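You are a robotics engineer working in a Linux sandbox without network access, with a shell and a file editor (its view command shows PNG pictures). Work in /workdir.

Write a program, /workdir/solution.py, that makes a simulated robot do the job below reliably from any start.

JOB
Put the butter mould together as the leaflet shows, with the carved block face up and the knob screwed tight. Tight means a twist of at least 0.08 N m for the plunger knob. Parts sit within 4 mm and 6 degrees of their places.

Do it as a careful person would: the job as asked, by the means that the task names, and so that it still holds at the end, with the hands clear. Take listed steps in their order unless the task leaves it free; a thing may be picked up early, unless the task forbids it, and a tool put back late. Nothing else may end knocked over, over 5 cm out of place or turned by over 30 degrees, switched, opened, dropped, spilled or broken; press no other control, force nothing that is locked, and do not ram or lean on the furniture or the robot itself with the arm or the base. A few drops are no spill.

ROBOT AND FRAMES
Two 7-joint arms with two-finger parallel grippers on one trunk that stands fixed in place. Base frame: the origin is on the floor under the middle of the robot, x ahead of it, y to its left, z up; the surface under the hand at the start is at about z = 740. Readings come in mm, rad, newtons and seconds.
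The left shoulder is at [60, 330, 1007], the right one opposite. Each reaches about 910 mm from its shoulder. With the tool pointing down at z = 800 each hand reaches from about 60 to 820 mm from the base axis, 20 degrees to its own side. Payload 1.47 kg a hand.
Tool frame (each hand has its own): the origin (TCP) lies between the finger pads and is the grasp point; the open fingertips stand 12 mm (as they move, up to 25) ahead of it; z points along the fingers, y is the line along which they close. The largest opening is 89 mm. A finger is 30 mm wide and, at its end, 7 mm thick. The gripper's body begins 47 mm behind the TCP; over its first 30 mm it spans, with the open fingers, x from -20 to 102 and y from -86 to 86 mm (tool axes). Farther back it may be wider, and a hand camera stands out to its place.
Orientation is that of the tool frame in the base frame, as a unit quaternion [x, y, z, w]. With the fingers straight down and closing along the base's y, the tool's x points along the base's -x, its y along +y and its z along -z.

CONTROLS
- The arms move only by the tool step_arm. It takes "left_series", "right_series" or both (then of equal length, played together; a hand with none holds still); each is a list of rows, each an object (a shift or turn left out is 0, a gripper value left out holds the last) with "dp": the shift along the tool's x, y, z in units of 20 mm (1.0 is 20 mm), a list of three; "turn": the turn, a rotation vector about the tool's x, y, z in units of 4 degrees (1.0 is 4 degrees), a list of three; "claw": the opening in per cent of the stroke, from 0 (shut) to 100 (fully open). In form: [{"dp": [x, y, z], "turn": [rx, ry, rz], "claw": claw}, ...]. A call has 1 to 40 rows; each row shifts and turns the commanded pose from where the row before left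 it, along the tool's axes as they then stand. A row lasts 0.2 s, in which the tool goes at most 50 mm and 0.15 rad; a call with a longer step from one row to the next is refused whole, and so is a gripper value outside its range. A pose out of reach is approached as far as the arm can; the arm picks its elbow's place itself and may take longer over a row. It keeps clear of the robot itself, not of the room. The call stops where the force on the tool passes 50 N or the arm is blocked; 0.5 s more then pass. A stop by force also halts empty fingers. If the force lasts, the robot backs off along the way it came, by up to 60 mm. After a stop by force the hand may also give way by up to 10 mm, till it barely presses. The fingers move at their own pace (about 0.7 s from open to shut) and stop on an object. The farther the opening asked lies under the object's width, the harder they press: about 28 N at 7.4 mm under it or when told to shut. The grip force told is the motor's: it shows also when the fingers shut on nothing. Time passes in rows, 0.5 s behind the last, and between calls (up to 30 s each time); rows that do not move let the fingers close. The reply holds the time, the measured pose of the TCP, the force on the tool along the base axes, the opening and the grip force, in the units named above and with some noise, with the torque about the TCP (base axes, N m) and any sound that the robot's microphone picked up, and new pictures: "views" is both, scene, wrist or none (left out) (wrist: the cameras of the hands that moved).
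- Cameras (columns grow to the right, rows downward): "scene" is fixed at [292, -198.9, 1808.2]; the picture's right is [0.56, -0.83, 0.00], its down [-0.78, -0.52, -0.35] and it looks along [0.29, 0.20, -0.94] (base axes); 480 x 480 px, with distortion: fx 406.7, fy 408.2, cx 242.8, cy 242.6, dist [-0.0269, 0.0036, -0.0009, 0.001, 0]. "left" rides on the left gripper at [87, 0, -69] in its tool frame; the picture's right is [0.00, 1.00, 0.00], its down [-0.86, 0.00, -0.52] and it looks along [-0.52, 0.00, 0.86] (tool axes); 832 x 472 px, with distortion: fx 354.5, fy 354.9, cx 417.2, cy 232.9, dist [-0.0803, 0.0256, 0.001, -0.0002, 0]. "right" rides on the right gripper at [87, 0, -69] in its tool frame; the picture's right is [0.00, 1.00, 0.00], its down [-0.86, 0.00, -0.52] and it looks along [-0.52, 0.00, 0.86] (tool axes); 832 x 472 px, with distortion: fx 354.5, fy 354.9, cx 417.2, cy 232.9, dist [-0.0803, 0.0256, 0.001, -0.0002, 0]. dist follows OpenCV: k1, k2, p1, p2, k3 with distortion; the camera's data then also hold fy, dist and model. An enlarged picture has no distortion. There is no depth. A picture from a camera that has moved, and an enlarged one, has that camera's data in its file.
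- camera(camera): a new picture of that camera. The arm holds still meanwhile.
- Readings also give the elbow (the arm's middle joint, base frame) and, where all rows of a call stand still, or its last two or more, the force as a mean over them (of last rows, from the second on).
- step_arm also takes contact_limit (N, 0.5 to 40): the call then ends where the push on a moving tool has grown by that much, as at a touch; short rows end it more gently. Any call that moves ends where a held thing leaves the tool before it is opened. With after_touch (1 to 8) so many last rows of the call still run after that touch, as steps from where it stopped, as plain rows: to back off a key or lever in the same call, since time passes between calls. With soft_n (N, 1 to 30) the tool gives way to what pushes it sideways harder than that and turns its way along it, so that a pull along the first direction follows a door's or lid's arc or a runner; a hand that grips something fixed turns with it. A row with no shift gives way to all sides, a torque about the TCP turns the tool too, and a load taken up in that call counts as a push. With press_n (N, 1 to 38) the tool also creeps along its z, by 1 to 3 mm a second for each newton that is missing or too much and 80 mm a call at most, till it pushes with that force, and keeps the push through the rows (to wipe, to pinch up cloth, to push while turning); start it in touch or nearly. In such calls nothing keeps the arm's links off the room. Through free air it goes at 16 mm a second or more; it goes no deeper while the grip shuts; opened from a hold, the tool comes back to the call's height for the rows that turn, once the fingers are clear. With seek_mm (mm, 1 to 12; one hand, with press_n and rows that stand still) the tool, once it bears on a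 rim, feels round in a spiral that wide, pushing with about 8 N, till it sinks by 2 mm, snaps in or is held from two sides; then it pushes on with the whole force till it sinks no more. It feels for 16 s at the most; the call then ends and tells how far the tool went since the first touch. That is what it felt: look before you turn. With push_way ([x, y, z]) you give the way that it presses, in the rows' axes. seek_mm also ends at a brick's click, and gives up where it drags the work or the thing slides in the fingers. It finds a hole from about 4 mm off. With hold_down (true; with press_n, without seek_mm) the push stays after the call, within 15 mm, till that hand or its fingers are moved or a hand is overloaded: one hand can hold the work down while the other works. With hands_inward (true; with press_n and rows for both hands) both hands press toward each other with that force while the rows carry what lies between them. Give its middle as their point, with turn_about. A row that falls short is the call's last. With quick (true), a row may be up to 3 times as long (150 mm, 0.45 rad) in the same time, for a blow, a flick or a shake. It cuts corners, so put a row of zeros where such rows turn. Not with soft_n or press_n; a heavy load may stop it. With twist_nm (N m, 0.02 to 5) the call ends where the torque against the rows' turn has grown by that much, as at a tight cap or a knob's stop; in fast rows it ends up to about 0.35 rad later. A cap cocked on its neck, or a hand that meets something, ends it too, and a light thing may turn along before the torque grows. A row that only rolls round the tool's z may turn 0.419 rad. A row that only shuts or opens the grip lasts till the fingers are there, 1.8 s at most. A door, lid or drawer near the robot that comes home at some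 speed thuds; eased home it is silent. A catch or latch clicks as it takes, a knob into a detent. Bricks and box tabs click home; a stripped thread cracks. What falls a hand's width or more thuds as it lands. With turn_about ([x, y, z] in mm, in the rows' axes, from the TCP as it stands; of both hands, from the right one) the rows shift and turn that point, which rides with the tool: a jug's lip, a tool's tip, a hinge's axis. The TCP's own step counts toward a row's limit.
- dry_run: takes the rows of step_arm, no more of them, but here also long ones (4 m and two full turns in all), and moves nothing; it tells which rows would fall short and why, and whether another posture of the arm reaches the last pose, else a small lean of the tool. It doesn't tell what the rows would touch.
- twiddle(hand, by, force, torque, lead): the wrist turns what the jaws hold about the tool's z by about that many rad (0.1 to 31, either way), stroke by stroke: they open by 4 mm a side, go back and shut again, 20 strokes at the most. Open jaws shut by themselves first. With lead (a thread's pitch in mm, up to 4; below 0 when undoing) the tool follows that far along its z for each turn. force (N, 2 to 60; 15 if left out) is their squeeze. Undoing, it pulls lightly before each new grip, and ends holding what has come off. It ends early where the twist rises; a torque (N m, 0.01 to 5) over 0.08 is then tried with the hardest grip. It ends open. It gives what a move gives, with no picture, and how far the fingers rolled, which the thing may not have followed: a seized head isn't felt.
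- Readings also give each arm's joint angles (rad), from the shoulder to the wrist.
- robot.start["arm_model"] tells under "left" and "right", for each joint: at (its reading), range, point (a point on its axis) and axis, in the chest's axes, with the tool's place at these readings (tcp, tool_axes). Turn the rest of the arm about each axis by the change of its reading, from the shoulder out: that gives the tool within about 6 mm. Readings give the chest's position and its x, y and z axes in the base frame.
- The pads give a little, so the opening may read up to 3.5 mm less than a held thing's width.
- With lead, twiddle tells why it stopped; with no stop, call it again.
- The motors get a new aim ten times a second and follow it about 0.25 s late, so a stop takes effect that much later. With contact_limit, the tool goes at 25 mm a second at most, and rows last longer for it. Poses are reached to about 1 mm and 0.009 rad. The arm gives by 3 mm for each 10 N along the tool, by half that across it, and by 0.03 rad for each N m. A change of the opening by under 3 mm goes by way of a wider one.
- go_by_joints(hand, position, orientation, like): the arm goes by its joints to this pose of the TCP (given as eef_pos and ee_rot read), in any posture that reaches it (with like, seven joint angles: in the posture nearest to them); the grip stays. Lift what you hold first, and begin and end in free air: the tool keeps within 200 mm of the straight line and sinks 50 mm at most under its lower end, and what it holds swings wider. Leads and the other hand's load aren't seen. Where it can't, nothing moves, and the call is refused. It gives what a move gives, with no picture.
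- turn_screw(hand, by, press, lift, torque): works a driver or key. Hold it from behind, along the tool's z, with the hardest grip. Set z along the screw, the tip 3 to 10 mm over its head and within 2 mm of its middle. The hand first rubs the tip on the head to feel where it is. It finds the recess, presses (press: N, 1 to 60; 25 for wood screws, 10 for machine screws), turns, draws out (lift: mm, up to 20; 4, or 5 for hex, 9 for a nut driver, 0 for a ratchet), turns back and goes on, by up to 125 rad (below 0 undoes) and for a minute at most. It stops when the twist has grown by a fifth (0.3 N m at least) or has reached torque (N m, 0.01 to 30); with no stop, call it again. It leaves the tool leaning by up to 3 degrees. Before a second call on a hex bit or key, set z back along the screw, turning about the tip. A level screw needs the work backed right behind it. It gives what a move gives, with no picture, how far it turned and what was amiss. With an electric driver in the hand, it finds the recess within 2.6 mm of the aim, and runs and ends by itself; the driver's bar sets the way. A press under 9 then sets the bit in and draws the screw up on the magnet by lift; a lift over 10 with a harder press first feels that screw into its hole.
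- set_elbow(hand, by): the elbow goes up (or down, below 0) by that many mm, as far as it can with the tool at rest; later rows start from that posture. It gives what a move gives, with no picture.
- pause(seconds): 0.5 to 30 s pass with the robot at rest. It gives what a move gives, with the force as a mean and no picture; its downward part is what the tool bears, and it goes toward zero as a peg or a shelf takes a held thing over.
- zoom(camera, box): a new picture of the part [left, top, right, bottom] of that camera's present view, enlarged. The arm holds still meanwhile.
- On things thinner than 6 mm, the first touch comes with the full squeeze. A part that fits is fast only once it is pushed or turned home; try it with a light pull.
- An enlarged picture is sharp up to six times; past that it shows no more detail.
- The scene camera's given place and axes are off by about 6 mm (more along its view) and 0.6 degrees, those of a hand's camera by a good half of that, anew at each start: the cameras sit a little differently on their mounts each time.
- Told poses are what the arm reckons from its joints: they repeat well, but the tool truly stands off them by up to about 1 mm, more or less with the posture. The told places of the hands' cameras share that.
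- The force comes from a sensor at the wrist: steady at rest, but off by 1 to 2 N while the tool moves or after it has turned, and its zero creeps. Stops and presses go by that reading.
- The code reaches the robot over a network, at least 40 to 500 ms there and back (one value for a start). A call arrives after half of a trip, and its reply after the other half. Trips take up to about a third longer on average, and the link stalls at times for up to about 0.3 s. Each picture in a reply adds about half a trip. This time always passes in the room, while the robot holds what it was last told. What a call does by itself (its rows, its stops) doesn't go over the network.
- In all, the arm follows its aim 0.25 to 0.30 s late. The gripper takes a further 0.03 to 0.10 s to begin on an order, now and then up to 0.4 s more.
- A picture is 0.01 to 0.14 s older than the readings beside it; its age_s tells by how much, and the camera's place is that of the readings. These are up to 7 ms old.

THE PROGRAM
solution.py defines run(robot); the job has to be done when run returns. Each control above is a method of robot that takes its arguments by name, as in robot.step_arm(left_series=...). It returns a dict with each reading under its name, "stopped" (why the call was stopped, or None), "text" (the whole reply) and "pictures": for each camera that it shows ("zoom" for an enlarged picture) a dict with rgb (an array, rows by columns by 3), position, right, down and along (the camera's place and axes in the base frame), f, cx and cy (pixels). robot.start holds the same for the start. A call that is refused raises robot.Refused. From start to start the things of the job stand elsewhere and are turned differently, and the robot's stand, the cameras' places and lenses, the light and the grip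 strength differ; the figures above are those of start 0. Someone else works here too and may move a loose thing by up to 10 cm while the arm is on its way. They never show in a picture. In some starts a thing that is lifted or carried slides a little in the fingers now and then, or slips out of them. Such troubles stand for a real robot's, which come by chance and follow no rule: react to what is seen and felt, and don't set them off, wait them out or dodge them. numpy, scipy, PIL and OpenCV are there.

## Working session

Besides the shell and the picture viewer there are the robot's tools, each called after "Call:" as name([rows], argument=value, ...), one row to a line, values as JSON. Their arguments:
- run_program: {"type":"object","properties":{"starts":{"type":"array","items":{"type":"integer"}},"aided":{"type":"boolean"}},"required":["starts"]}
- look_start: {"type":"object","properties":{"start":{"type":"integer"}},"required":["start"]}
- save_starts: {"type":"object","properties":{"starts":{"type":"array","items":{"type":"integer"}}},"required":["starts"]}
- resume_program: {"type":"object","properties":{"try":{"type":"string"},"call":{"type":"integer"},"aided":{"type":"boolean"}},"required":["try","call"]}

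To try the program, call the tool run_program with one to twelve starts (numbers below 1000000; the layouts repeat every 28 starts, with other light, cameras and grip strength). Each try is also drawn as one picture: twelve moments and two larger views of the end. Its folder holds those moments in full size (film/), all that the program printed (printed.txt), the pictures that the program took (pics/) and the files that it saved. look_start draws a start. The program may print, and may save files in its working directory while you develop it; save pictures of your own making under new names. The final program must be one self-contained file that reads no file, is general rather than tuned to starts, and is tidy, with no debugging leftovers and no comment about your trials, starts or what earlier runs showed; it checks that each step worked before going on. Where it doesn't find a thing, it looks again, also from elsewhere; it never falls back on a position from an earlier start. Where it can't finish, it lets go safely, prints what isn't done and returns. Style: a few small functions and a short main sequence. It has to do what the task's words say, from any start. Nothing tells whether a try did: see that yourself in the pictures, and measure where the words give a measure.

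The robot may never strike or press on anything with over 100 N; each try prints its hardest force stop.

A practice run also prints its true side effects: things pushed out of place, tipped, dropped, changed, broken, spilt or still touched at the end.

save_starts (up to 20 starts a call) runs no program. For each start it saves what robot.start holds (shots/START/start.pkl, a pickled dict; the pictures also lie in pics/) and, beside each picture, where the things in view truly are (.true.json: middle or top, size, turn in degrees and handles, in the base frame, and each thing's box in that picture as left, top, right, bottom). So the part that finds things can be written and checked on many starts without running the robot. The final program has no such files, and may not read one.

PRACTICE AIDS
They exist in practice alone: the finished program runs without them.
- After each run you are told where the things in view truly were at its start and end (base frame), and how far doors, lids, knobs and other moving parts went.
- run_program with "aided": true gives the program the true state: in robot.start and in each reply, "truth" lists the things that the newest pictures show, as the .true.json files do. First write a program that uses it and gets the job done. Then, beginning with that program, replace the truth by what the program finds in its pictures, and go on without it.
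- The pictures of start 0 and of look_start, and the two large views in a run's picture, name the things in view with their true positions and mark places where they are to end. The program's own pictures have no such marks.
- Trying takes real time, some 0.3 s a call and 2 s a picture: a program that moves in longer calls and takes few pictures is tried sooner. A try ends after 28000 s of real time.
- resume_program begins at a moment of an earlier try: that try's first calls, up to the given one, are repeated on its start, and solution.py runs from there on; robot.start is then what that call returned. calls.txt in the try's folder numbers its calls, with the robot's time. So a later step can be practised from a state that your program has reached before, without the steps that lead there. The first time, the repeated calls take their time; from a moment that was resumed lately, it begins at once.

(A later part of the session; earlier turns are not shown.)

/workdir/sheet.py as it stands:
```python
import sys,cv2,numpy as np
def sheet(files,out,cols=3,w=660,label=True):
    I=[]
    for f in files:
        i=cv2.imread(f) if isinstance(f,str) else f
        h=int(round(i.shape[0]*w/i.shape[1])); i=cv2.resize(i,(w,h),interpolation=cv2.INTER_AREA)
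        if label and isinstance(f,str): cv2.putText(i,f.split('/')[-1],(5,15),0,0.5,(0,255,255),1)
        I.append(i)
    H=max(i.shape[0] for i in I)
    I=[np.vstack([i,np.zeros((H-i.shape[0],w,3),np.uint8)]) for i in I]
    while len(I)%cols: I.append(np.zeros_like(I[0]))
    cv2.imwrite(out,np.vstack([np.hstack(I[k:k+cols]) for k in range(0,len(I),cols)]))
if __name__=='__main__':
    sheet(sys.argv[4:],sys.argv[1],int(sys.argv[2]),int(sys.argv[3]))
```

```bash
cd /workdir && cat src/f_hand* src/f_shift*
```

```text
# ---------------------------------------------------------------- handling

# A grip: the tool's pose in the part's frame before and after the fingers shut, the width held, the opening before.
Grip = collections.namedtuple("Grip", "start held width opening")
BACK = pose((0, 0, -45))


def is_clear(bench, arm, heights, poses, opening):
    """Whether the hand at each pose keeps off the table and all that stands on it."""
    clear, points = np.ones(len(poses), bool), hand_points(round(opening))
    for some in (points[::9], points):
        clear[clear] = clearance(arm, heights, poses[clear], some) > 1.5
    clear[clear] = ~bench.clutter[cells(apply(poses[clear], points[::3]))].any(1)
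    return clear


def pick(bench, arm, part, grip):
    """Looks at the part from close by, and grips it."""
    bench.busy, name, others = part, part.shape.name, bench.others(part)
    travel(bench, arm, part.pose @ grip.start @ BACK, grip.opening)
    T, share = fit([arm.look()], part.items, part.pose, others, (3, 3, 0.3, 0, 0, 2.5))
    if share < SURE:
        raise Trouble(f"the {name} is not where it was")
    part.pose = lifted(T, (part.pose - T)[2, 3])
    goal = part.pose @ grip.start
    arm.go(goal @ BACK)
    if arm.feel(goal, 6, 5) and arm.miss(goal) > 4:
        arm.go(goal @ BACK, 15)
        raise Trouble(f"the fingers met something on their way to the {name}")
    arm.grip(grip.width - 9)
    arm.part, arm.width = part, grip.width
    arm.hold = inv(arm.tool) @ goal @ inv(grip.held)
    if not arm.holding:
        release(arm, grip.opening)
        raise Trouble(f"the fingers did not get the {name}")
    T, _ = fit([arm.look()], part.items, goal @ inv(grip.held), others, (1.5, 1.5, 0.7, 0.1, 0.1, 1))
    arm.hold = inv(arm.tool) @ T


def release(arm, opening):
    """Lets go of the part, and draws the hand back."""
    arm.part.pose, arm.part = arm.tool @ arm.hold, None
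    arm.grip(opening)
    arm.go(arm.aim @ BACK, 10)


def refit_hold(bench, arm, view):
    """Measures how the part sits in the fingers, where it may have slid."""
    part = arm.part
    spin, nod = (2 if part.shape in kinds else 0.15 for kinds in ([PLUNGER, KNOB], [KNOB]))
    part.pose, share = refit([view], part.items, view.tool @ arm.hold, bench.others(part),
                             (2.5, 0.7, 2.5, nod, 2.5, spin), view.tool, sinks=range(0, 25, 6))
    arm.hold = inv(view.tool) @ part.pose
    return share


def carry(bench, arm, goal):
    """Brings the held part to this pose; before it comes down, it looks whether the part has slid."""
    travel(bench, arm, lifted(goal @ inv(arm.hold), 14))
    refit_hold(bench, arm, arm.look())
    arm.go(goal @ inv(arm.hold), 6)


def set_down(bench, arm, goal):
    """Sets the held part down on the table, at this pose."""
    part = arm.part
    carry(bench, arm, lifted(goal, 10))
    arm.feel(lifted(arm.aim, -16), 3)
    release(arm, arm.width + 14)
    part.pose = goal


def spots_for(bench, arm, part, lie, held, start):
    """Free places where the hand, with this grip, can set the part down in this lie; the handiest first."""
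    spots = GRID[::12, ::12].reshape(-1, 2)
    room = distance_to(bench.relief(part) + bench.unknown)
    spots = spots[(room[cells(spots)] > 40) & (norm(spots - arm.shoulder[:2]) < 760)]
    goals = (flat(*spots.T, 0)[:, None] @ flat(0, 0, 0, np.arange(18) * 20 * DEG) @ lie).reshape(-1, 4, 4)
    goals = goals[arm.reaches(goals @ held, 30) & arm.reaches(lifted(goals @ held @ BACK, 30), 30)]
    tools, gaps = goals @ held, room[cells(apply(goals, part.shape.sample[::5]))].min(1, initial=60)
    aslant = abs(np.cross(tools[:, :3, 2], unit(tools[:, :3, 3] - arm.shoulder))[:, 2])
    cost = (norm((tools - start)[:, :2, 3]) + 40 * abs(arm.roll(tools) - arm.roll(start)) + 0.5 * abs(arm.stretch(tools) - 480)
            + 300 * aslant - 3 * gaps + bench.random.uniform(0, 30, len(goals)))
    goals = goals[gaps > 25][np.argsort(cost[gaps > 25])[:1500]]
    return goals[is_clear(bench, arm, bench.heights(15, part), goals @ held, 70)]


# ---------------------------------------------------------------- bringing a part upright and within reach

def round_clamps(height, width, face, least):
    return [(flat(0, 0, height, turn * DEG), width, face, least) for turn in range(0, 180, 30)]


# Where a part may be pinched: a frame whose y runs from pad to pad, the width, the face, the least share to cover.
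ALONG_Z, ALONG_X = (np.pi / 2, 0, 0), (0, 0, np.pi / 2)
CLAMPS = {
    BLOCK: [(pose((0, 0, 8)), 51, (99, 16), 0.1), (pose((0, 0, 8), ALONG_Z), 16, (99, 51), 0.2)],
    SIDE: [(pose((0, 0, 30)), 13, (180, 60), 0.2), (pose((0, 0, 30), ALONG_Z), 60, (130, 13), 0.15)],
    END: [(pose((0, 0, 32)), 12, (59, 64), 0.15), (pose((0, 0, 32), ALONG_X), 58.8, (12, 64), 0.1),
          (pose((0, 0, 32), ALONG_Z), 64, (59, 12), 0.1)],
    YOKE: [(pose((0, 0, 41)), 16, (102, 34), 0.2), (pose((0, 0, 41), ALONG_Z), 34, (79, 16), 0.15)],
    PLUNGER: [(pose((0, 0, 6)), 50.4, (98, 12), 0.2), *round_clamps(42, 24, (7, 48), 0.4)],
    KNOB: [(pose((0, 0, 19.5), ALONG_Z), 39, (18, 18), 0.5), *round_clamps(25.5, 42, (10, 10), 0.6)]}


def resting(shape, lie):
    T = LIES[lie] @ pose(-shape.middle)
    return lifted(T, TABLE - apply(T, shape.points)[:, 2].min())


@functools.lru_cache
def pinches(width, face, least):
    """Tool poses, in a clamp's frame, that put the pads on its face; and how weak each hold is."""
    random, n = np.random.default_rng(0), 40000
    pad = vector(*np.ix_(np.linspace(-13, 13, 7), [0], np.linspace(-38, -3, 9))).reshape(-1, 3)
    tips = random.uniform(-1, 1, (n, 3)) * (min(face[0] / 2 + 18, 80), 0, face[1] / 2 + 18)
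    poses = pose(tips, vector(0, random.uniform(-np.pi, np.pi, n), 0)) @ flat(0, 0, 0, random.integers(2, size=n) * np.pi)
    points = apply(np.float32(poses), np.float32(pad))[..., ::2]
    on = (np.array(face) / 8 + 0.5 - abs(points) / 4).clip(0, 1).prod(-1)
    share = on.sum(1) / on.sum(1).max()
    lever = norm((points * on[..., None]).sum(1) / (on.sum(1, keepdims=True) + 1e-9))
    return (poses @ pose((0, 0, -fingertip(width))))[share > least], (40 * (1 - share) + 0.7 * lever)[share > least]


def touches_hand(points, opening):
    """Whether any of the points, in the tool frame, lies in the fingers, the gripper's body or its camera."""
    return within([*fingers(round(opening)).solids, box((-46, 106), 100, (-138, -42))], points).any(-1)


@functools.lru_cache
def grips(shape):
    """For each clamp its width and its grips, with their costs and the best lie in which each can set the part down."""
    found = []
    for frame, width, face, least in CLAMPS[shape]:
        held, weak = pinches(width, face, least)
        free = ~touches_hand(apply(np.float32(inv(frame @ held)), np.float32(shape.sample[::3])), width + 8)
        held, costs = frame @ held[free], []
        for lie, regrips in enumerate(REGRIPS):
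            tools = resting(shape, lie) @ held
            low = (tools[:, 2, :3] @ hand_points(round(width + 14)).T).min(1) + tools[:, 2, 3] - TABLE
            wrist = tools[:, 2, 3] - TABLE - 247 * tools[:, 2, 2] - 76 * np.sin(lean(tools))
            can = (low > 2) & (wrist > 85) & (tools[:, 2, 2] < -0.25)
            costs.append(np.where(can, weak[free] + (lean(tools) / DEG) ** 2 / 60 + 500 * regrips, np.inf))
        can = np.isfinite(costs).any(0)
        found.append((width, held[can], np.min(costs, 0)[can], np.argmin(costs, 0)[can]))
    return found


def takes(bench, part, T, regrips=3, margin=5, askew=0.0):
    """Ways to take the part at T and leave it under so many regrips from upright: (arm, grip, lie), the best first."""
    shape, heights, found = part.shape, bench.heights(margin, part), []
    turned = about(apply(T, shape.middle), flat(0, 0, 0, askew)) @ T
    for arm, (width, held, costs, lies) in itertools.product(bench.arms, grips(shape)):
        opening = min(OPEN, width / np.cos(askew) + 36 * np.tan(abs(askew)) + 3.2 * margin)
        tools = turned @ held
        left = np.flatnonzero((REGRIPS[lies] < regrips) & (tools[:, 2, 2] < -0.25))
        if askew:  # the pads must meet the part's long faces, so that it turns between them
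            tips = held[left, :3] @ (0, 0, fingertip(width), 1)
            stagger = width * np.tan(abs(askew))
            left = left[(stagger < 15) & (abs(tips[:, 0]) + stagger / 2 + 12 < shape.bounds[1, 0])]
        for poses in (tools, lifted(tools, 30), tools @ BACK):
            left = left[arm.reaches(poses[left], 4)]
        for poses in (tools, tools @ pose((0, 0, -20)), tools @ BACK):
            left = left[is_clear(bench, arm, heights, poses[left], opening)]
        cost = costs[left] + (lean(tools[left]) / DEG) ** 2 / 60 + 5 * abs(arm.roll(tools[left]))
        cost += bench.random.uniform(0, 6, len(left))
        for lie in np.unique(lies[left]):
            best = (k for k in np.argsort(cost) if lies[left[k]] == lie)
            free = (k for k in itertools.islice(best, 60) if not touches_hand(apply(inv(tools[left[k]]) @ T, shape.skin[::5]), opening))
            found += [(cost[k], arm, Grip(inv(T) @ tools[left[k]], held[left[k]], width, opening), lie)
                      for k in itertools.islice(free, 2)]
    return [way[1:] for way in sorted(found, key=lambda way: way[0])]


def plan_shift(bench, part, wanted):
    """An arm, a grip and a goal that leave the part upright where it is wanted, or a regrip nearer to that."""
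    for margin, askew in [(5, 0), (2.5, 0)] + [(4, side * angle * DEG) for angle in (15, 28, 40) for side in (-1, 1)]:
        for arm, grip, lie in takes(bench, part, part.pose, 3, margin, askew)[:12]:
            goals = spots_for(bench, arm, part, resting(part.shape, lie), grip.held, part.pose @ grip.start)
            for goal in goals[(np.arange(25) ** 2 * len(goals)) // 625] if lie and len(goals) else goals:
                if takes(bench, part, goal, REGRIPS[lie]) if lie else wanted(goal):
                    return arm, grip, goal


def drag(bench, part):
    """Draws a part that is too far to grip towards the robot, with the shut fingertips on its top."""
    points = apply(part.pose, part.shape.points)
    top = np.r_[apply(part.pose, part.shape.middle)[:2], points[:, 2].max()]
    arm = bench.nearest_arm(top)
    out = unit((top - arm.shoulder) * (1, 1, 0))
    T = tool_pose(top - 8 * out, np.arctan2(out[1], out[0]), 45 * DEG) @ pose((16, 0, -fingertip(0)))
    if norm((top - arm.shoulder)[:2]) < 680 or not arm.reaches(T, -8):
        raise Trouble(f"no hand can take the {part.shape.name}")
    room = distance_to(bench.relief(part))
    ways = [-length * bearing(np.arctan2(out[1], out[0]) + turn * DEG) for length in (130, 100, 70) for turn in (0, -20, 20, -40, 40)]
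    way = max(ways, key=lambda way: min(15, room[cells(np.linspace(points + 0.2 * way, points + way, 12))].min()))
    travel(bench, arm, lifted(T, 12), 0)
    if arm.feel(lifted(T, -4), 3):
        arm.wipe(arm.path(pose(way) @ arm.aim, 5), 5)
        part.pose = pose(way) @ part.pose
    arm.go(lifted(arm.aim, 40), 15)
    look_again(bench, part.pose[:3, 3])


def shift_part(bench, part, wanted):
    """Brings a part one step nearer to standing upright at a spot that passes the wanted test."""
    bench.busy = part
    plan = plan_shift(bench, part, wanted)
    if plan:
        arm, grip, goal = plan
        pick(bench, arm, part, grip)
        set_down(bench, arm, goal)
    else:
        drag(bench, part)
```

```bash
cd /workdir && cat src/g_job*; cat dbg.py
```

```text
# ---------------------------------------------------------------- the mould

ORDER = BLOCK, SIDE, SIDE, END, END, YOKE, YOKE, PLUNGER, KNOB
# The places of each kind of part in the base's frame; how far over its place it begins to go in, and waits.
PLACES = {BLOCK: [flat(0, 0, 26)], SIDE: [flat(0, -32.5, 22), flat(0, 32.5, 22, np.pi)],
          END: [flat(x, 0, 30, np.pi / 2) for x in (-56.2, 56.2)], YOKE: [flat(x, 0, 53, np.pi / 2) for x in (-76.2, 76.2)],
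          PLUNGER: [flat(0, 0, 42)], KNOB: [flat(0, 0, 109.4)]}
ENTRY = {BLOCK: 4, SIDE: 20, END: 52, YOKE: 29, PLUNGER: 52, KNOB: 11.6}
HOVER = {BLOCK: 18, SIDE: 28, END: 64, YOKE: 47, PLUNGER: 66, KNOB: 40}
# The grip on an upright part: width between the pads, height of the fingertips on the part, spare opening.
GRASP = {BASE: (50.8, 24.5, 7), BLOCK: (51, 4, 16), SIDE: (13, 32, 16), END: (12, 36, 16),
         YOKE: (16, 45.5, 18), PLUNGER: (24, 44, 18), KNOB: (42, 12, 18)}


def upright_grip(shape, yaw, shift=0.0):
    width, height, spare = GRASP[shape]
    T = tool_pose(vector(shift, 0, height + fingertip(width)), yaw)
    return Grip(T, T, width, width + spare)


def base_moves(bench):
    """The best way to slide the base: its goal, grip and arm, the loose parts in the way, and the lane that it needs."""
    base = bench.base
    shifts = np.array([(0, 0, 0)] + [(x - base.pose[0, 3], y - base.pose[1, 3], turn) for x in range(340, 641, 20)
                                     for y in range(-120, 121, 20) for turn in range(-90, 91, 15)])

    def slid(share):
        return flat(*(base.pose[:2, 3] + share * shifts[:, :2]).T, TABLE, heading(base.pose) + share * shifts[:, 2] * DEG)

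    goals = slid(1)
    used = apply(goals, [(76, 0, 0), (-76, 0, 0), (0, 33, 0), (0, -33, 0)])
    reach = np.max([norm((used - arm.shoulder)[..., :2]).max(1) for arm in bench.arms], 0)
    cost = reach.clip(600) + 0.2 * norm(shifts[:, :2]) + 0.2 * abs(shifts[:, 2]) + 30 * shifts.any(1)
    rim = BASE.outline(np.array([300, 0, 300]), 12)[0]
    swept = np.array([np.float32(apply(slid(share), rim[rim[:, 2] == 0])[..., :2]) for share in np.linspace(0, 1, 14)])
    loose, under = bench.things[2:], cells(swept)

    def meets(grid):
        gaps = distance_to(grid)[under].min(2)
        return (gaps < np.minimum(gaps[0] - 2, 15)).any(0)

    blocked = np.array([meets(footprint(placed(thing.pose, thing.items))) for thing in loose])
    barred = meets(bench.unknown + footprint(bench.others(base, *loose))) | (reach > 680)
    for k in np.argsort(cost + 150 * blocked.sum(0) + 1e4 * barred)[:(~barred).sum()]:
        if k == 0:
            return None
        for arm, shift, yaw in itertools.product(bench.arms, (-70, 70), (0, np.pi)):
            grip = upright_grip(BASE, yaw, shift)
            tools = np.array([base.pose, goals[k]]) @ grip.held
            if arm.reaches(lifted(tools, 45), 4).all() and arm.stretch(tools).min() > 270 and np.ptp(arm.roll(tools)) < np.pi:
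                in_way = [thing for thing, hit in zip(loose, blocked[:, k]) if hit]
                return goals[k], grip, arm, in_way, cv2.convexHull(swept[:, k].reshape(-1, 2))


def place_base(bench):
    """Takes a step towards having the base where both hands reach all of it; returns whether it is there."""
    move = base_moves(bench)
    if not move:
        return True
    goal, grip, arm, in_way, lane = move
    if in_way:
        shift_part(bench, in_way[0], lambda T: cv2.pointPolygonTest(lane, tuple(T[:2, 3]), True) < -85)
        return False
    pick(bench, arm, bench.base, grip)
    arm.follow(arm.path(goal @ inv(bench.base.pose) @ arm.aim, 8))
    release(arm, grip.opening)
    bench.base.pose = goal
    sight_base(bench, arm.look())
    return True


def sight_base(bench, view):
    """The base's pose as this view shows it."""
    base = bench.base
    T, share = fit([view], base.items, base.pose, bench.others(base), (2, 2, 1, 0.15, 0.15, 0.8))
    if share < 0.72:
        base.lost = True
        raise Trouble("the mould is not where it was")
    base.pose = flat(*T[:2, 3], TABLE, heading(T))
    return T


def open_places(bench, shape):
    """The places still open for this kind of part, in each way round that it may sit."""
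    taken = [T[:3, 3] for kind, T in bench.base.fitted if kind is shape]
    turns = {SIDE: [0], KNOB: np.arange(24) * 15 * DEG}.get(shape, [0, np.pi])
    return np.array([T @ flat(0, 0, 0, turn) for T in PLACES[shape] for turn in turns
                     if all(norm(T[:3, 3] - other) > 20 for other in taken)])


def seat_of(bench, part, height=2.0):
    """The part's pose in the base's frame, if it sits in an open place."""
    for place in open_places(bench, part.shape):
        off = inv(bench.base.pose @ place) @ part.pose
        turn = rotvec(off) * (1, 1, 0.3 if part.shape is KNOB else 1)
        if norm(off[:2, 3]) < 2.5 and abs(off[2, 3]) < height and norm(turn) < 4 * DEG and not part.lost:
            return place @ flat(*off[:2, 3], 0, heading(off))


def missing(bench):
    """Counts the parts that are seen in their places as fitted, and lists the kinds still to go in."""
    for part in bench.things[2:]:
        seat = seat_of(bench, part)
        if seat is not None and (bench.tight or part.shape is not KNOB):
            bench.things.remove(part)
            bench.base.fitted.append((part.shape, seat))
    left = list(ORDER)
    for shape, _ in bench.base.fitted:
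        left.remove(shape)
    return left


def loose_part(bench, shape):
    """A part of this kind from the table, else from the rest."""
    if not any(thing.shape is shape for thing in bench.things):
        rest = bench.rest
        _, T = rest.fitted.pop([kind for kind, _ in rest.fitted].index(shape))
        bench.things.append(Thing(shape, rest.pose @ T))
    return next(thing for thing in bench.things if thing.shape is shape)


def choose(bench, heights, shape, T):
    """The arm, grip and place that take an upright part at T straight into the mould, if there are any."""
    yaws = np.arange(0, 360, 15 if shape in (PLUNGER, KNOB) else 180) * DEG
    shifts, places, plans = 25 * np.cos(yaws) * (shape is SIDE), open_places(bench, shape), []
    grip = upright_grip(shape, yaws, shifts)
    starts, ends = T @ grip.held, lifted(bench.base.pose @ places[:, None] @ grip.held, HOVER[shape])
    for arm in bench.arms if T[2, 2] > 0.99999 else ():
        can = arm.reaches(lifted(starts, 70)) & is_clear(bench, arm, heights, starts, grip.opening)
        for place, tools in zip(places, ends) if can.any() else ():
            cost = (arm.roll(starts) ** 2 + arm.roll(tools) ** 2 + abs(np.sin(2 * yaws)) * (shape is PLUNGER)
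                    + np.maximum(arm.stretch(starts), arm.stretch(tools)) / 50)
            plans += [(cost[k], arm, k, place) for k in np.flatnonzero(can & arm.reaches(tools))]
    if plans:
        _, arm, k, place = min(plans, key=lambda plan: plan[0])
        return arm, upright_grip(shape, yaws[k], shifts[k]), place


def line_up(bench, arm, place):
    """From one picture of both the held part and the mould, brings the part just over its place.

    Returns the tool's pose with the part in its place.
    """
    shape = arm.part.shape
    view = arm.look()
    if refit_hold(bench, arm, view) < 0.5:
        raise Trouble(f"the {shape.name} is not seen as it should sit in the hand")
    goal = upright(sight_base(bench, view) @ place) @ inv(arm.hold)
    arm.go(lifted(goal, ENTRY[shape] + 4), 5, within=1)
    return goal


def jiggle(arm):
    """Circles under a light push, so that a part which rests on a rim finds its way in."""
    angle = np.linspace(0, 6 * np.pi, 31)
    size = np.sin(angle / 6)
    arm.wipe(arm.aim @ pose(2.2 * size[:, None] * bearing(angle), vector(0, 0, 0.7 * DEG * size * np.sin(1.6 * angle))), 4)


def insert(bench, arm, place):
    """Lowers the held part into its place, feeling its way."""
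    shape = arm.part.shape
    for _ in range(2):
        goal = line_up(bench, arm, place)
        for tries_left in (2, 1, 0):
            arm.feel(lifted(arm.aim, goal[2, 3] - 4 - arm.aim[2, 3]), 4)
            if arm.tool[2, 3] - goal[2, 3] < 2:
                return
            if tries_left:
                jiggle(arm)
        arm.go(lifted(goal, HOVER[shape]), 6)
    raise Trouble(f"the {shape.name} does not go in")


def set_on_thread(bench, arm, place):
    """Sets the held knob on the plunger's thread."""
    goal = line_up(bench, arm, place)
    if norm(arm.hold[:2, 3]) > 1.5 or lean(arm.hold) > 2.5 * DEG:
        raise Trouble("the knob sits askew in the fingers")
    if not arm.feel(lifted(goal, ENTRY[KNOB] - 6), 4, 1):
        raise Trouble("the knob does not meet the thread")


def tighten(bench, arm):
    """Turns the held knob until the twist rises to well over what counts as tight."""
    for _ in range(5):
        stopped = arm.call("twiddle", hand=arm.name, by=20, force=15, torque=0.15, lead=2)
        bench.tight, arm.aim = "torque asked" in stopped, arm.tool
        if bench.tight:
            return


def fit_part(bench, shape):
    """Puts a part of this kind in its place, or first brings it to where a hand can do so."""
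    part = bench.busy = loose_part(bench, shape)
    if part.lost or bench.base.lost:
        raise Trouble(f"the {shape.name if part.lost else 'mould'} is not found")
    heights = bench.heights(5, part)
    plan = choose(bench, heights, shape, part.pose)
    if not plan:
        return shift_part(bench, part, lambda T: choose(bench, heights, shape, T))
    arm, grip, place = plan
    on_thread = shape is KNOB and seat_of(bench, part, ENTRY[KNOB] - 3) is not None
    pick(bench, arm, part, grip)
    if not on_thread:
        carry(bench, arm, lifted(bench.base.pose @ place, HOVER[shape]))
        (set_on_thread if shape is KNOB else insert)(bench, arm, place)
    if shape is KNOB:
        tighten(bench, arm)
        release(arm, grip.opening)
        part.pose = bench.base.pose @ place
        return look_again(bench, part.pose[:3, 3])
    release(arm, grip.width + 8)
    view = arm.look()
    seen = sight_base(bench, view)
    T, share = fit([view], part.items, seen @ place, bench.others(part), (1, 1, 1.5, 0.7, 0.7, 1))
    part.pose = bench.base.pose @ inv(seen) @ T
    if share < 0.7 or seat_of(bench, part) is None:
        raise Trouble(f"the {shape.name} is not seen in its place")


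def free_hands(bench):
    """Sets down what a hand still holds, and notes what has slipped out of it."""
    for arm in bench.arms:
        part = arm.part
        if part and not arm.holding:
            part.pose, part.lost, arm.part = arm.tool @ arm.hold, True, None
        elif part is bench.base and part:
            release(arm, GRASP[BASE][0] + GRASP[BASE][2])
            part.pose = flat(*part.pose[:2, 3], TABLE, heading(part.pose))
        elif part:
            lie = max(range(len(LIES)), key=lambda lie: LIES[lie][2, :3] @ (arm.tool @ arm.hold)[2, :3])
            goals = spots_for(bench, arm, part, resting(part.shape, lie), inv(arm.hold), arm.tool)
            set_down(bench, arm, goals[0]) if len(goals) else release(arm, arm.width + 14)


def recover(bench):
    """Frees the hands, and looks how things stand where the trouble arose."""
    for arm in bench.arms:
        if arm.cramped and arm.part is not bench.base:
            arm.unwind()
    free_hands(bench)
    suspect = next((thing for thing in bench.things if thing.lost), bench.busy)
    look_again(bench, apply(suspect.pose, suspect.shape.middle))


def look_over(bench):
    """Takes stock of the table, from other viewpoints if something is not found."""
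    for offset in [(0, 0, 0), (25, -30, -20), (-40, 40, 10), (0, -70, -40)]:
        try:
            for arm in bench.arms:
                arm.unwind()
            return take_stock(bench, offset)
        except Trouble as trouble:
            print(trouble)
    raise Trouble("the parts are not all found, so nothing is put together")


def assemble(bench):
    """Works through the leaflet's steps; after any trouble it looks again and goes on from what it sees."""
    attempts, left, troubled = collections.Counter(), ORDER, False
    while attempts[len(left)] < 20:
        attempts[len(left)] += 1
        try:
            if troubled:
                recover(bench)
            troubled, left = False, missing(bench)
            if not left:
                return
            if bench.base.fitted or place_base(bench):
                fit_part(bench, left[0])
        except Trouble as trouble:
            print(trouble)
            troubled = True
    raise Trouble("still to be fitted: " + ", ".join(shape.name for shape in left))


def withdraw(bench):
    """Leaves the hands empty and clear of the work."""
    with contextlib.suppress(Trouble):
        free_hands(bench)
    for arm in bench.arms:
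        with contextlib.suppress(Trouble):
            arm.park()


def run(robot):
    bench = Bench(robot)
    try:
        look_over(bench)
        assemble(bench)
        print("The mould is together, and the knob is tight.")
    except Trouble as trouble:
        print("Not done:", trouble)
    withdraw(bench)


# ======== development wrapper
import pickle, time, sys, traceback, io, base64, zlib
np.set_printoptions(precision=2, suppress=True, linewidth=200)
_run, _call, _fit, _look, _find, _follow = run, Arm.call, fit, Arm.look, find, Arm.follow
LOG = open('log.txt', 'w'); T0 = time.time(); REC = []; N = [0]; FITS = []; FINDS = []; LAST = [None]
_print = print
def log(*a): _print(*a, file=LOG, flush=True)
def print(*a): _print(f'[{N[0]}]', *[str(x)[:110] for x in a]); log('>>', *a)
def stack(): return '/'.join(f.name for f in traceback.extract_stack()[:-2] if f.name not in ('run', '<module>', 'step', 'call', '<lambda>', '<genexpr>', '<listcomp>', 'g', 'assemble', 'fit_part', 'follow') and f.name[0] != '_' and 'solution' in f.filename)
def _c(self, control, **kw):
    N[0] += 1
    r = _call(self, control, **kw); R = self.reading; LAST[0] = R
    if control != 'camera':
        n = len(kw.get(self.name + '_series', []))
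        log(N[0], f"{R['time_s']:.0f}s/{time.time()-T0:.0f}", self.name[0], stack(), n, self.tool[:3, 3], 'F', np.round(R[self.name + '_force'], 1), 'M', np.round(R[self.name + '_wrist_torque'], 2), 'w', self.opening, R[self.name + '_finger_force'], (r or '').replace('the force on the tool changed by as much as was asked', 'TOUCH').split('; the comm')[0][:110], R.get('sound', ''))
    return r
def _truth(shape, P, tag):
    c = apply(P, shape.middle)
    for t in sorted([t for t in LAST[0].get('truth', []) if shape.name in t['name']], key=lambda t: norm(c - t['centre']))[:1]:
        log('   truth', tag, shape.name, 'off', t['centre'] - c, 'tilt', t.get('tilt'), 'mine', round(np.arccos(P[2, 2].clip(-1, 1)) / DEG, 1), 'yaw', t['yaw'], 'mine', round(heading(P) / DEG, 1))
def _l(self):
    v = _look(self); v.no = N[0]
    if self.part: _truth(self.part.shape, self.tool @ self.hold, 'held')
    REC.append((N[0], self.name, dict(self.reading), self.mount, self.part and self.part.shape.name, self.hold)); return v
def _n(items): return [(s.name, P) for s, P in items]
def _f(views, items, T, others=(), *a):
    U, share = _fit(views, items, T, others, *a)
    st = stack()
    if 'take_stock' not in st and 'detect' not in st and 'find' not in st:
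        d = inv(T) @ U
        log('   fit', st.split('/')[-1], views[0].no, items[0][0].name, f'{share:.2f}', d[:3, 3], rotvec(d) / DEG)
        FITS.append((views[0].no, _n(items), T, U, _n(others), a))
    return U, share
def _fi(views, shape, near, others):
    t = time.process_time(); U, share = _find(views, shape, near, others)
    log('   FIND', [v.no for v in views], shape.name, f'{share:.2f}', apply(U, shape.middle), 'near', near, f'cpu {time.process_time()-t:.0f}'); _truth(shape, U, 'found')
    FINDS.append(([v.no for v in views], shape.name, near, _n(others), U, share)); return U, share
DROPS = {}
def _fo(self, poses, opening=None, touch=None):
    if self.part and len(poses) > 6 and stack().endswith('travel') and 'shift_part' not in stack() and 'recover' not in stack() and DROPS.get(self.part.shape.name):
        share, up, tilt = DROPS[self.part.shape.name].pop(0)
        if not share: return _follow(self, poses, opening, touch)
        _follow(self, poses[:max(2, int(share * len(poses)) if share > 0 else len(poses) + share)])
        if up or tilt: self.go(lifted(self.aim, up) @ pose(rotvec=(tilt * DEG, 0, 0)))
        log('   TEST DROP'); self.grip(OPEN)
    return _follow(self, poses, opening, touch)
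Arm.call, Arm.look, Arm.follow, fit, find = _c, _l, _fo, _f, _fi
SHAPES = {s.name: s for s in (BASE, REST, BLOCK, SIDE, END, YOKE, PLUNGER, KNOB)}
class _P(pickle.Pickler):
    def persistent_id(self, o):
        if isinstance(o, Shape): return 'S' + o.name if o.name in SHAPES else 'N'
        if isinstance(o, type) and o.__name__ in ('Arm', 'Bench', 'Thing'): return 'C' + o.__name__
        if isinstance(o, View): return 'N'
        if o is ROBOT[0]: return 'R'
        if isinstance(o, dict) and 'rgb' in o: return 'N'
class _U(pickle.Unpickler):
    def persistent_load(self, p): return {'S': lambda: SHAPES[p[1:]], 'C': lambda: globals()[p[1:]], 'N': lambda: None, 'R': lambda: ROBOT[0]}[p[0]]()
ROBOT = [None]
def save(bench):
    f = io.BytesIO(); _P(f).dump(bench); open(f'state{N[0]}.b64', 'wb').write(base64.b64encode(zlib.compress(f.getvalue())))
def saving(f):
    def g(bench, *a):
        log('== state', N[0], f.__name__, a and a[0].name, f'cpu {time.process_time():.0f}'); save(bench); return f(bench, *a)
    return g
def _timed(f):
    def g(*a):
        t = time.process_time(); r = f(*a); log('   plan', a[1].shape.name, apply(a[1].pose, a[1].shape.middle), 'up', a[1].pose[2, :3], '->', r and (r[0].name, r[1].width, 'lean', round(lean(a[1].pose @ r[1].start) / DEG), round(lean(r[2] @ r[1].held) / DEG), apply(r[2], a[1].shape.middle), 'up', r[2][2, :3]), f'cpu {time.process_time()-t:.0f}'); return r
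    return g
fit_part, place_base, recover, plan_shift = saving(fit_part), saving(place_base), saving(recover), _timed(plan_shift)
def run(robot):
    ROBOT[0] = robot
    try:
        if RESUME:
            N[0] = RESUME[0]; bench = _U(io.BytesIO(zlib.decompress(base64.b64decode(RESUME[1])))).load()
            if len(RESUME) > 2: recover(bench)
            assemble(bench)
            for arm in bench.arms: arm.park()
        else: _run(robot)
    except Exception: _print(''.join(l for l in traceback.format_exc().splitlines(True) if l.strip(' ^~\n'))[-700:])
    pickle.dump((REC, FITS, FINDS), open('rec.pkl', 'wb'))
    _print(f'real {time.time()-T0:.0f} cpu {time.process_time():.0f}')
```

```bash
cd /workdir && cat lib.py plib.py ed.py lg.sh lg2.sh show.py; ls; ls runs
```

```text
exec(open('dev.py').read())
import copy
SH={s.name:s for s in (BASE,REST,BLOCK,SIDE,END,YOKE,PLUNGER,KNOB)}
def load(run):
    REC,FITS,*rest=pickle.load(open(glob.glob(f"runs/{run}*")[0]+"/rec.pkl","rb")); globals()["FINDS"]=rest and rest[0]; b=Bench(FR()); arms={a.name:a for a in b.arms}
    R={r[0]:r for r in REC}
    def view(no):
        _,n,r,m,p,h=R[no]; a=copy.copy(arms[n]); a.mount=[x for x in REC if x[1]==n][-1][3]; return mkview(a,r)
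    return R,FITS,view
def named(l): return [(SH[n],P) for n,P in l]
class Stop(Exception): pass
def stock(run):
    R,FITS,view=load(run); b=Bench(FR(int(run.split('start')[1]))); arms={a.name:a for a in b.arms}
    V=[mkview(arms[R[n][1]],R[n][2]) for n in sorted(R)[:8]]
    globals()['survey']=lambda *a:V
    t=time.time(); take_stock(b,0); print(run,'stock',round(time.time()-t,1)); return b
exec(open('lib.py').read())
from layouts import L
if not os.path.exists('unk.pkl'):
    b=stock('020_start24'); pickle.dump((b.unknown,b.clutter),open('unk.pkl','wb'))
    cv2.imwrite('v/a.png',np.uint8(b.unknown*100+b.clutter*100+(footprint(b.others())>0)*60)[::-1,::-1])
UNK=pickle.load(open('unk.pkl','rb'))
NAMES={'mould base':BASE,'drying rest':REST,'butter plunger':PLUNGER,'carved block':BLOCK,'mould yoke':YOKE,'plunger knob':KNOB}
def bench_of(n):
    b=Bench(FR(n)); b.unknown,b.clutter=UNK[0].copy(),UNK[1].copy()
    for name,sh in NAMES.items():
        ts=[t for t in L[n] if t['name']==name]
        if not ts: ts=[{'centre':(620,340,0),'yaw':-90}]
        for t in ts: b.things.append(Thing(sh,flat(*t['centre'][:2],TABLE,t['yaw']*DEG),RACK if sh is REST else ()))
    b.base,b.rest=b.things[:2]
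    m=grown(footprint(b.others()),20)==0; b.unknown&=m; b.clutter&=m
    return b
def shift(b,p,wanted,out):
    t=time.process_time(); r=plan_shift(b,p,wanted); t=time.process_time()-t
    if not r:
        out.append(f'[{p.shape.name} DRAG {t:.0f}s]'); p.pose=pose(-100*unit((p.pose[:3,3]-b.nearest_arm(p.pose[:3,3]).shoulder)*(1,1,0)))@p.pose; return
    arm,g,goal=r; out.append(f'[{p.shape.name} {arm.name[0]} w{g.width:.0f}/{g.opening:.0f} lean{lean(p.pose@g.start)/DEG:.0f}>{lean(goal@g.held)/DEG:.0f} d{norm((goal-p.pose)[:2,3]):.0f} up{goal[2,:3].round().astype(int).tolist()} {t:.0f}s]'.replace(', ',',')); p.pose=goal
def put(b,sh,out):
    for _ in range(6):
        p=loose_part(b,sh); H=b.heights(5,p); c=choose(b,H,sh,p.pose)
        if c: b.things.remove(p); b.base.fitted.append((sh,c[2])); out.append(c[0].name[0]); return
        shift(b,p,lambda T: choose(b,H,sh,T),out)
    out.append('FAIL')
def base_in(b,out):
    for _ in range(5):
        m=base_moves(b)
        if not m: break
        if m[3]: shift(b,m[3][0],lambda T: cv2.pointPolygonTest(m[4], tuple(T[:2, 3]), True) < -85,out); continue
        out.append(f'base{norm((m[0]-b.base.pose)[:2,3]):.0f}/{heading(inv(b.base.pose)@m[0])/DEG:.0f}{m[2].name[0]}'); b.base.pose=m[0]; break
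def sub(f,a,b,n=1):
    s=open('src/'+f).read(); assert s.count(a)==n,(f,a,s.count(a)); open('src/'+f,'w').write(s.replace(a,b))
#!/bin/bash
grep -v 'travel\|^>>\|release/\|pick/g' /workdir/runs/$1*/log.txt | sed 's/insert\///; s/go\/move/go/; s/stopped in row/row/; s/ (left hand)//; s/ (right hand)//; s/  */ /g' | cut -c1-${2:-170}
#!/bin/bash
# key events of a run
grep 'FIND\|truth found\|plan \|^>>\|TEST\|== state\|jiggle\|drag\|fit update.* 0\.[0-7]' /workdir/runs/$1*/log.txt | sed 's/array(//g; s/  */ /g; s/\[ /[/g' | cut -c1-${2:-150}
exec(open('lib.py').read())
if __name__=='__main__':
    R,FITS,view=load(sys.argv[1]); ims=[]
    for no in map(int,sys.argv[2:]):
        v=view(no); F=[f for f in FITS if f[0]==no]
        items=[i for f in F for i in placed(f[3],named(f[1]))]
        im=draw(v,items) if items else cv2.resize(v.lens['rgb'][:,:,::-1],None,fx=2,fy=2)
        cv2.putText(im,str(no),(10,40),0,1.3,(0,255,255),2); ims.append(im)
    sheet(ims,'v/a.png',1 if len(ims)==1 else 2,1400 if len(ims)==1 else 832)
base.py
dbg.py
dbg0.py
dev.py
dims0.py
ed.py
geo.py
geo1.py
kin.py
lab.py
layouts.py
lg.sh
lg2.sh
lib.py
main.py
mk.sh
old
pfit.py
pics
plib.py
runs
sheet.py
shots
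show.py
solution.py
src
start0
t1.py
t10.py
t11.py
t12.out
t12.py
t13.py
t2.py
t3.py
t4.py
t5.py
t6.py
t7.py
t8.py
t9.py
unk.pkl
v
003_start9
004_start9
005_start9
006_start23
007_start9
008_start9
009_start4
010_start4
011_start0
011_start11
011_start18
011_start19
011_start22
011_start23
011_start24
011_start26
011_start8
012_start15
012_start18
012_start22
012_start9
013_start9
014_start9
015_start9
016_start4
017_start4
018_start4
019_start4
020_start10
020_start13
020_start24
021_start10
022_start10
023_start13
024_start18
024_start22
025_start28
025_start46
025_start51
026_start10
```

```bash
cd /workdir && cat dev.py; ./lg2.sh 026 170 | sed -n 1,110p
```

```text
import pickle,glob,time,json,sys,os
os.environ['OMP_NUM_THREADS']='1'
for f in sorted(glob.glob('src/*.py')): exec(compile(open(f).read(),f,'exec'))
from sheet import sheet
np.set_printoptions(precision=2,suppress=True,linewidth=200)
class FR:
    def __init__(s,n=0): s.start=pickle.load(open(f'shots/{n}/start.pkl','rb'))
def mkview(arm,r):
    arm.reading=r
    return View(arm)
def draw(view,items,others=(),scale=2):
    im=cv2.resize(view.lens['rgb'][:,:,::-1],None,fx=scale,fy=scale,interpolation=cv2.INTER_CUBIC)
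    P=view.visible(items,others)[0]
    for u,v in (view.project(P)+0.5)*scale-0.5: cv2.circle(im,(int(round(u)),int(round(v))),1,(0,0,255),-1)
    return im
def mnt(a): d=inv(a.told_mount)@a.mount; return np.r_[d[:3,3],rotvec(d)/DEG]
== state 19 place_base () cpu 23
>> the fingers met something on their way to the base
== state 26 recover () cpu 23
 fit update 28 base 0.98 [0. 0.03 0. ] [0. 0. 0.03]
== state 34 place_base () cpu 29
== state 43 fit_part block cpu 30
 TEST DROP
>> the block slipped out
== state 52 recover () cpu 31
 FIND [55, 57, 59, 61] block 0.98 [398.71 58.53 777.58] near [397.86 57.89 801.63] cpu 5
 truth found block off [0.29 -0.53 0.42] tilt 0 mine 0.3 yaw 176.0 mine 176.1
 fit update 55 block 0.98 [0. 0.12 0. ] [0. -0. 0.14]
== state 61 place_base () cpu 38
== state 61 fit_part block cpu 39
74 171s/243 l insert/jiggle/wipe 30 [400. 100.5 791.5] F [-0.6 0.5 2.4] M [-0.15 -0.05 0. ] w 50.7 21.8 
== state 78 fit_part side cpu 41
 TEST DROP
>> the side slipped out
== state 88 recover () cpu 41
 FIND [91, 93, 95, 97] side 0.93 [421.82 90.24 811.22] near [414.15 90.65 836.27] cpu 9
 truth found side off [0.18 -0.24 0.78] tilt 0 mine 0.5 yaw 13.0 mine 13.5
 FIND [91, 93, 95, 97] block 0.92 [399.69 101.61 770.53] near [399.4 100.15 774. ] cpu 6
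 truth found block off [0.31 -1.61 3.47] tilt 0 mine 7.7 yaw -179.0 mine -178.4
 fit update 91 block 0.92 [-0.05 0.02 0. ] [-0. 0. -0.]
== state 97 place_base () cpu 60
== state 97 fit_part block cpu 61
 plan block [399.74 101.59 770.53] up [0.01 -0.13 0.99] -> None cpu 2
>> no hand can take the block
== state 97 recover () cpu 62
== state 105 place_base () cpu 66
== state 105 fit_part block cpu 66
 plan block [399.8 101.84 770.53] up [0.01 -0.13 0.99] -> None cpu 0
>> no hand can take the block
== state 105 recover () cpu 67
== state 113 place_base () cpu 70
== state 113 fit_part block cpu 70
 plan block [399.38 100.99 771.94] up [0.01 -0.05 1. ] -> None cpu 0
>> no hand can take the block
== state 113 recover () cpu 70
== state 121 fit_part side cpu 73
134 314s/450 l insert/jiggle/wipe 30 [425.1 68.2 818.6] F [-1.8 0.4 4.1] M [0.06 0.02 0.03] w 12.9 24.1 
== state 138 fit_part side cpu 75
154 351s/513 l insert/jiggle/wipe 30 [423.5 132.7 819.5] F [-0.4 -0.7 3.4] M [-0.03 0.03 -0.01] w 12.9 21.1 
== state 158 fit_part end piece cpu 77
 TEST DROP
>> the end piece slipped out
== state 168 recover () cpu 77
 fit update 171 base 0.65 [0.11 -0.05 -0. ] [0. 0. -0.04]
 FIND [171, 173, 175, 177] knob 0.70 [787.44 -192.33 759.43] near [784.47 -190.47 759.5 ] cpu 8
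 truth found knob off [-3.44 2.33 -0.43] tilt 0 mine 11.5 yaw 177.0 mine 133.2
 fit update 171 knob 0.67 [1.08 -0.77 0. ] [0. -0. -0.]
 FIND [171, 173, 175, 177] end piece 0.81 [349.89 97.32 827.32] near [351.51 113.69 878.66] cpu 7
 truth found end piece off [0.11 0.68 0.68] tilt 51 mine 50.7 yaw 65.0 mine 65.7
 fit update 171 end piece 0.88 [0.08 0.01 -0.09] [0.02 0.01 0.02]
== state 177 fit_part side cpu 102
 plan side [400.08 60.77 790.53] up [-0. 0.15 0.99] -> ('left', 13, 'lean', 9, 3, [420., -60., 770.]), 'up', [0., 0., 1.])) cpu 2
== state 190 fit_part side cpu 104
 TEST DROP
>> the side slipped out
== state 201 recover () cpu 104
 FIND [205, 207, 209, 211] end piece 0.89 [286.47 -97.76 745.3 ] near [349.91 97.45 827.32] cpu 6
 truth found end piece off [-0.47 -0.24 0.7 ] tilt 90 mine 88.9 yaw 100.0 mine -79.6
 fit update 205 end piece 0.90 [-0.15 0. -0.01] [0. 0.2 -0. ]
 FIND [205, 207, 209, 211] side 0.94 [405.96 42.03 799.38] near [404.73 41.94 886.7 ] cpu 6
 truth found side off [0.04 -0.03 0.62] tilt 0 mine 0.0 yaw 1.0 mine 1.2
== state 211 fit_part side cpu 120
== state 226 fit_part side cpu 121
 plan side [398.35 136.54 791.73] up [-0. 0.19 0.98] -> ('right', 13, 'lean', 11, 3, [390., 240., 770.]), 'up', [0., 0., 1.])) cpu 0
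== state 241 fit_part side cpu 123
== state 259 fit_part end piece cpu 124
 plan end piece [286.46 -97.72 746. ] up [-0. -1. 0.] -> ('right', 58.8, 'lean', 31, 59, [510., -60., 772.]), 'up', [0., 0., 1.])) cpu 2
== state 273 fit_part end piece cpu 127
== state 292 fit_part end piece cpu 128
 TEST DROP
>> the end piece slipped out
== state 302 recover () cpu 128
 FIND [305, 307, 309, 311] end piece 0.93 [451.65 94.49 831.83] near [462.37 123.05 877.62] cpu 6
 truth found end piece off [0.35 0.51 -0.83] tilt 54 mine 54.7 yaw 121.0 mine 121.6
 FIND [305, 307, 309, 311] block 0.64 [395.12 108.32 763.29] near [400.43 98.68 774. ] cpu 5
 truth found block off [5.88 -9.32 10.71] tilt 0 mine 49.9 yaw -179.0 mine 12.9
 fit update 305 block 0.93 [0.1 -0.35 -0. ] [-0. -0. 0.12]
== state 311 fit_part side cpu 144
 plan side [401.63 57.44 791.58] up [0. 0.08 1. ] -> ('right', 13, 'lean', 11, 10, [420., -60., 770.]), 'up', [0., 0., 1.])) cpu 0
== state 325 fit_part side cpu 145
>> the side is not seen as it should sit in the hand
== state 340 recover () cpu 146
 FIND [352, 354, 356, 358] end piece 0.82 [456.77 74.93 799.58] near [451.65 94.49 831.83] cpu 6
 truth found end piece off [0.23 -0.93 -0.58] tilt 90 mine 90.4 yaw 101.0 mine -137.3
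 fit update 352 end piece 0.80 [0. 0.39 0.12] [0.28 -0. -0. ]
== state 358 fit_part side cpu 157
>> the side is not seen as it should sit in the hand
== state 371 recover () cpu 158
== state 388 fit_part side cpu 163
>> the side is not seen as it should sit in the hand
== state 401 recover () cpu 164
== state 419 fit_part side cpu 168
>> the side is not seen as it should sit in the hand
== state 433 recover () cpu 169
== state 450 fit_part side cpu 172
 plan side [426.59 -56.75 770.24] up [-0. 0.03 1. ] -> ('right', 13, 'lean', 2, 1, [420., -60., 770.]), 'up', [0., 0., 1.])) cpu 0
== state 463 fit_part side cpu 174
>> the side is not seen as it should sit in the hand
== state 478 recover () cpu 175
== state 495 fit_part side cpu 179
>> the side is not seen as it should sit in the hand
== state 508 recover () cpu 180
== state 525 fit_part side cpu 183
>> the side is not seen as it should sit in the hand
== state 540 recover () cpu 184
== state 559 fit_part side cpu 188
```

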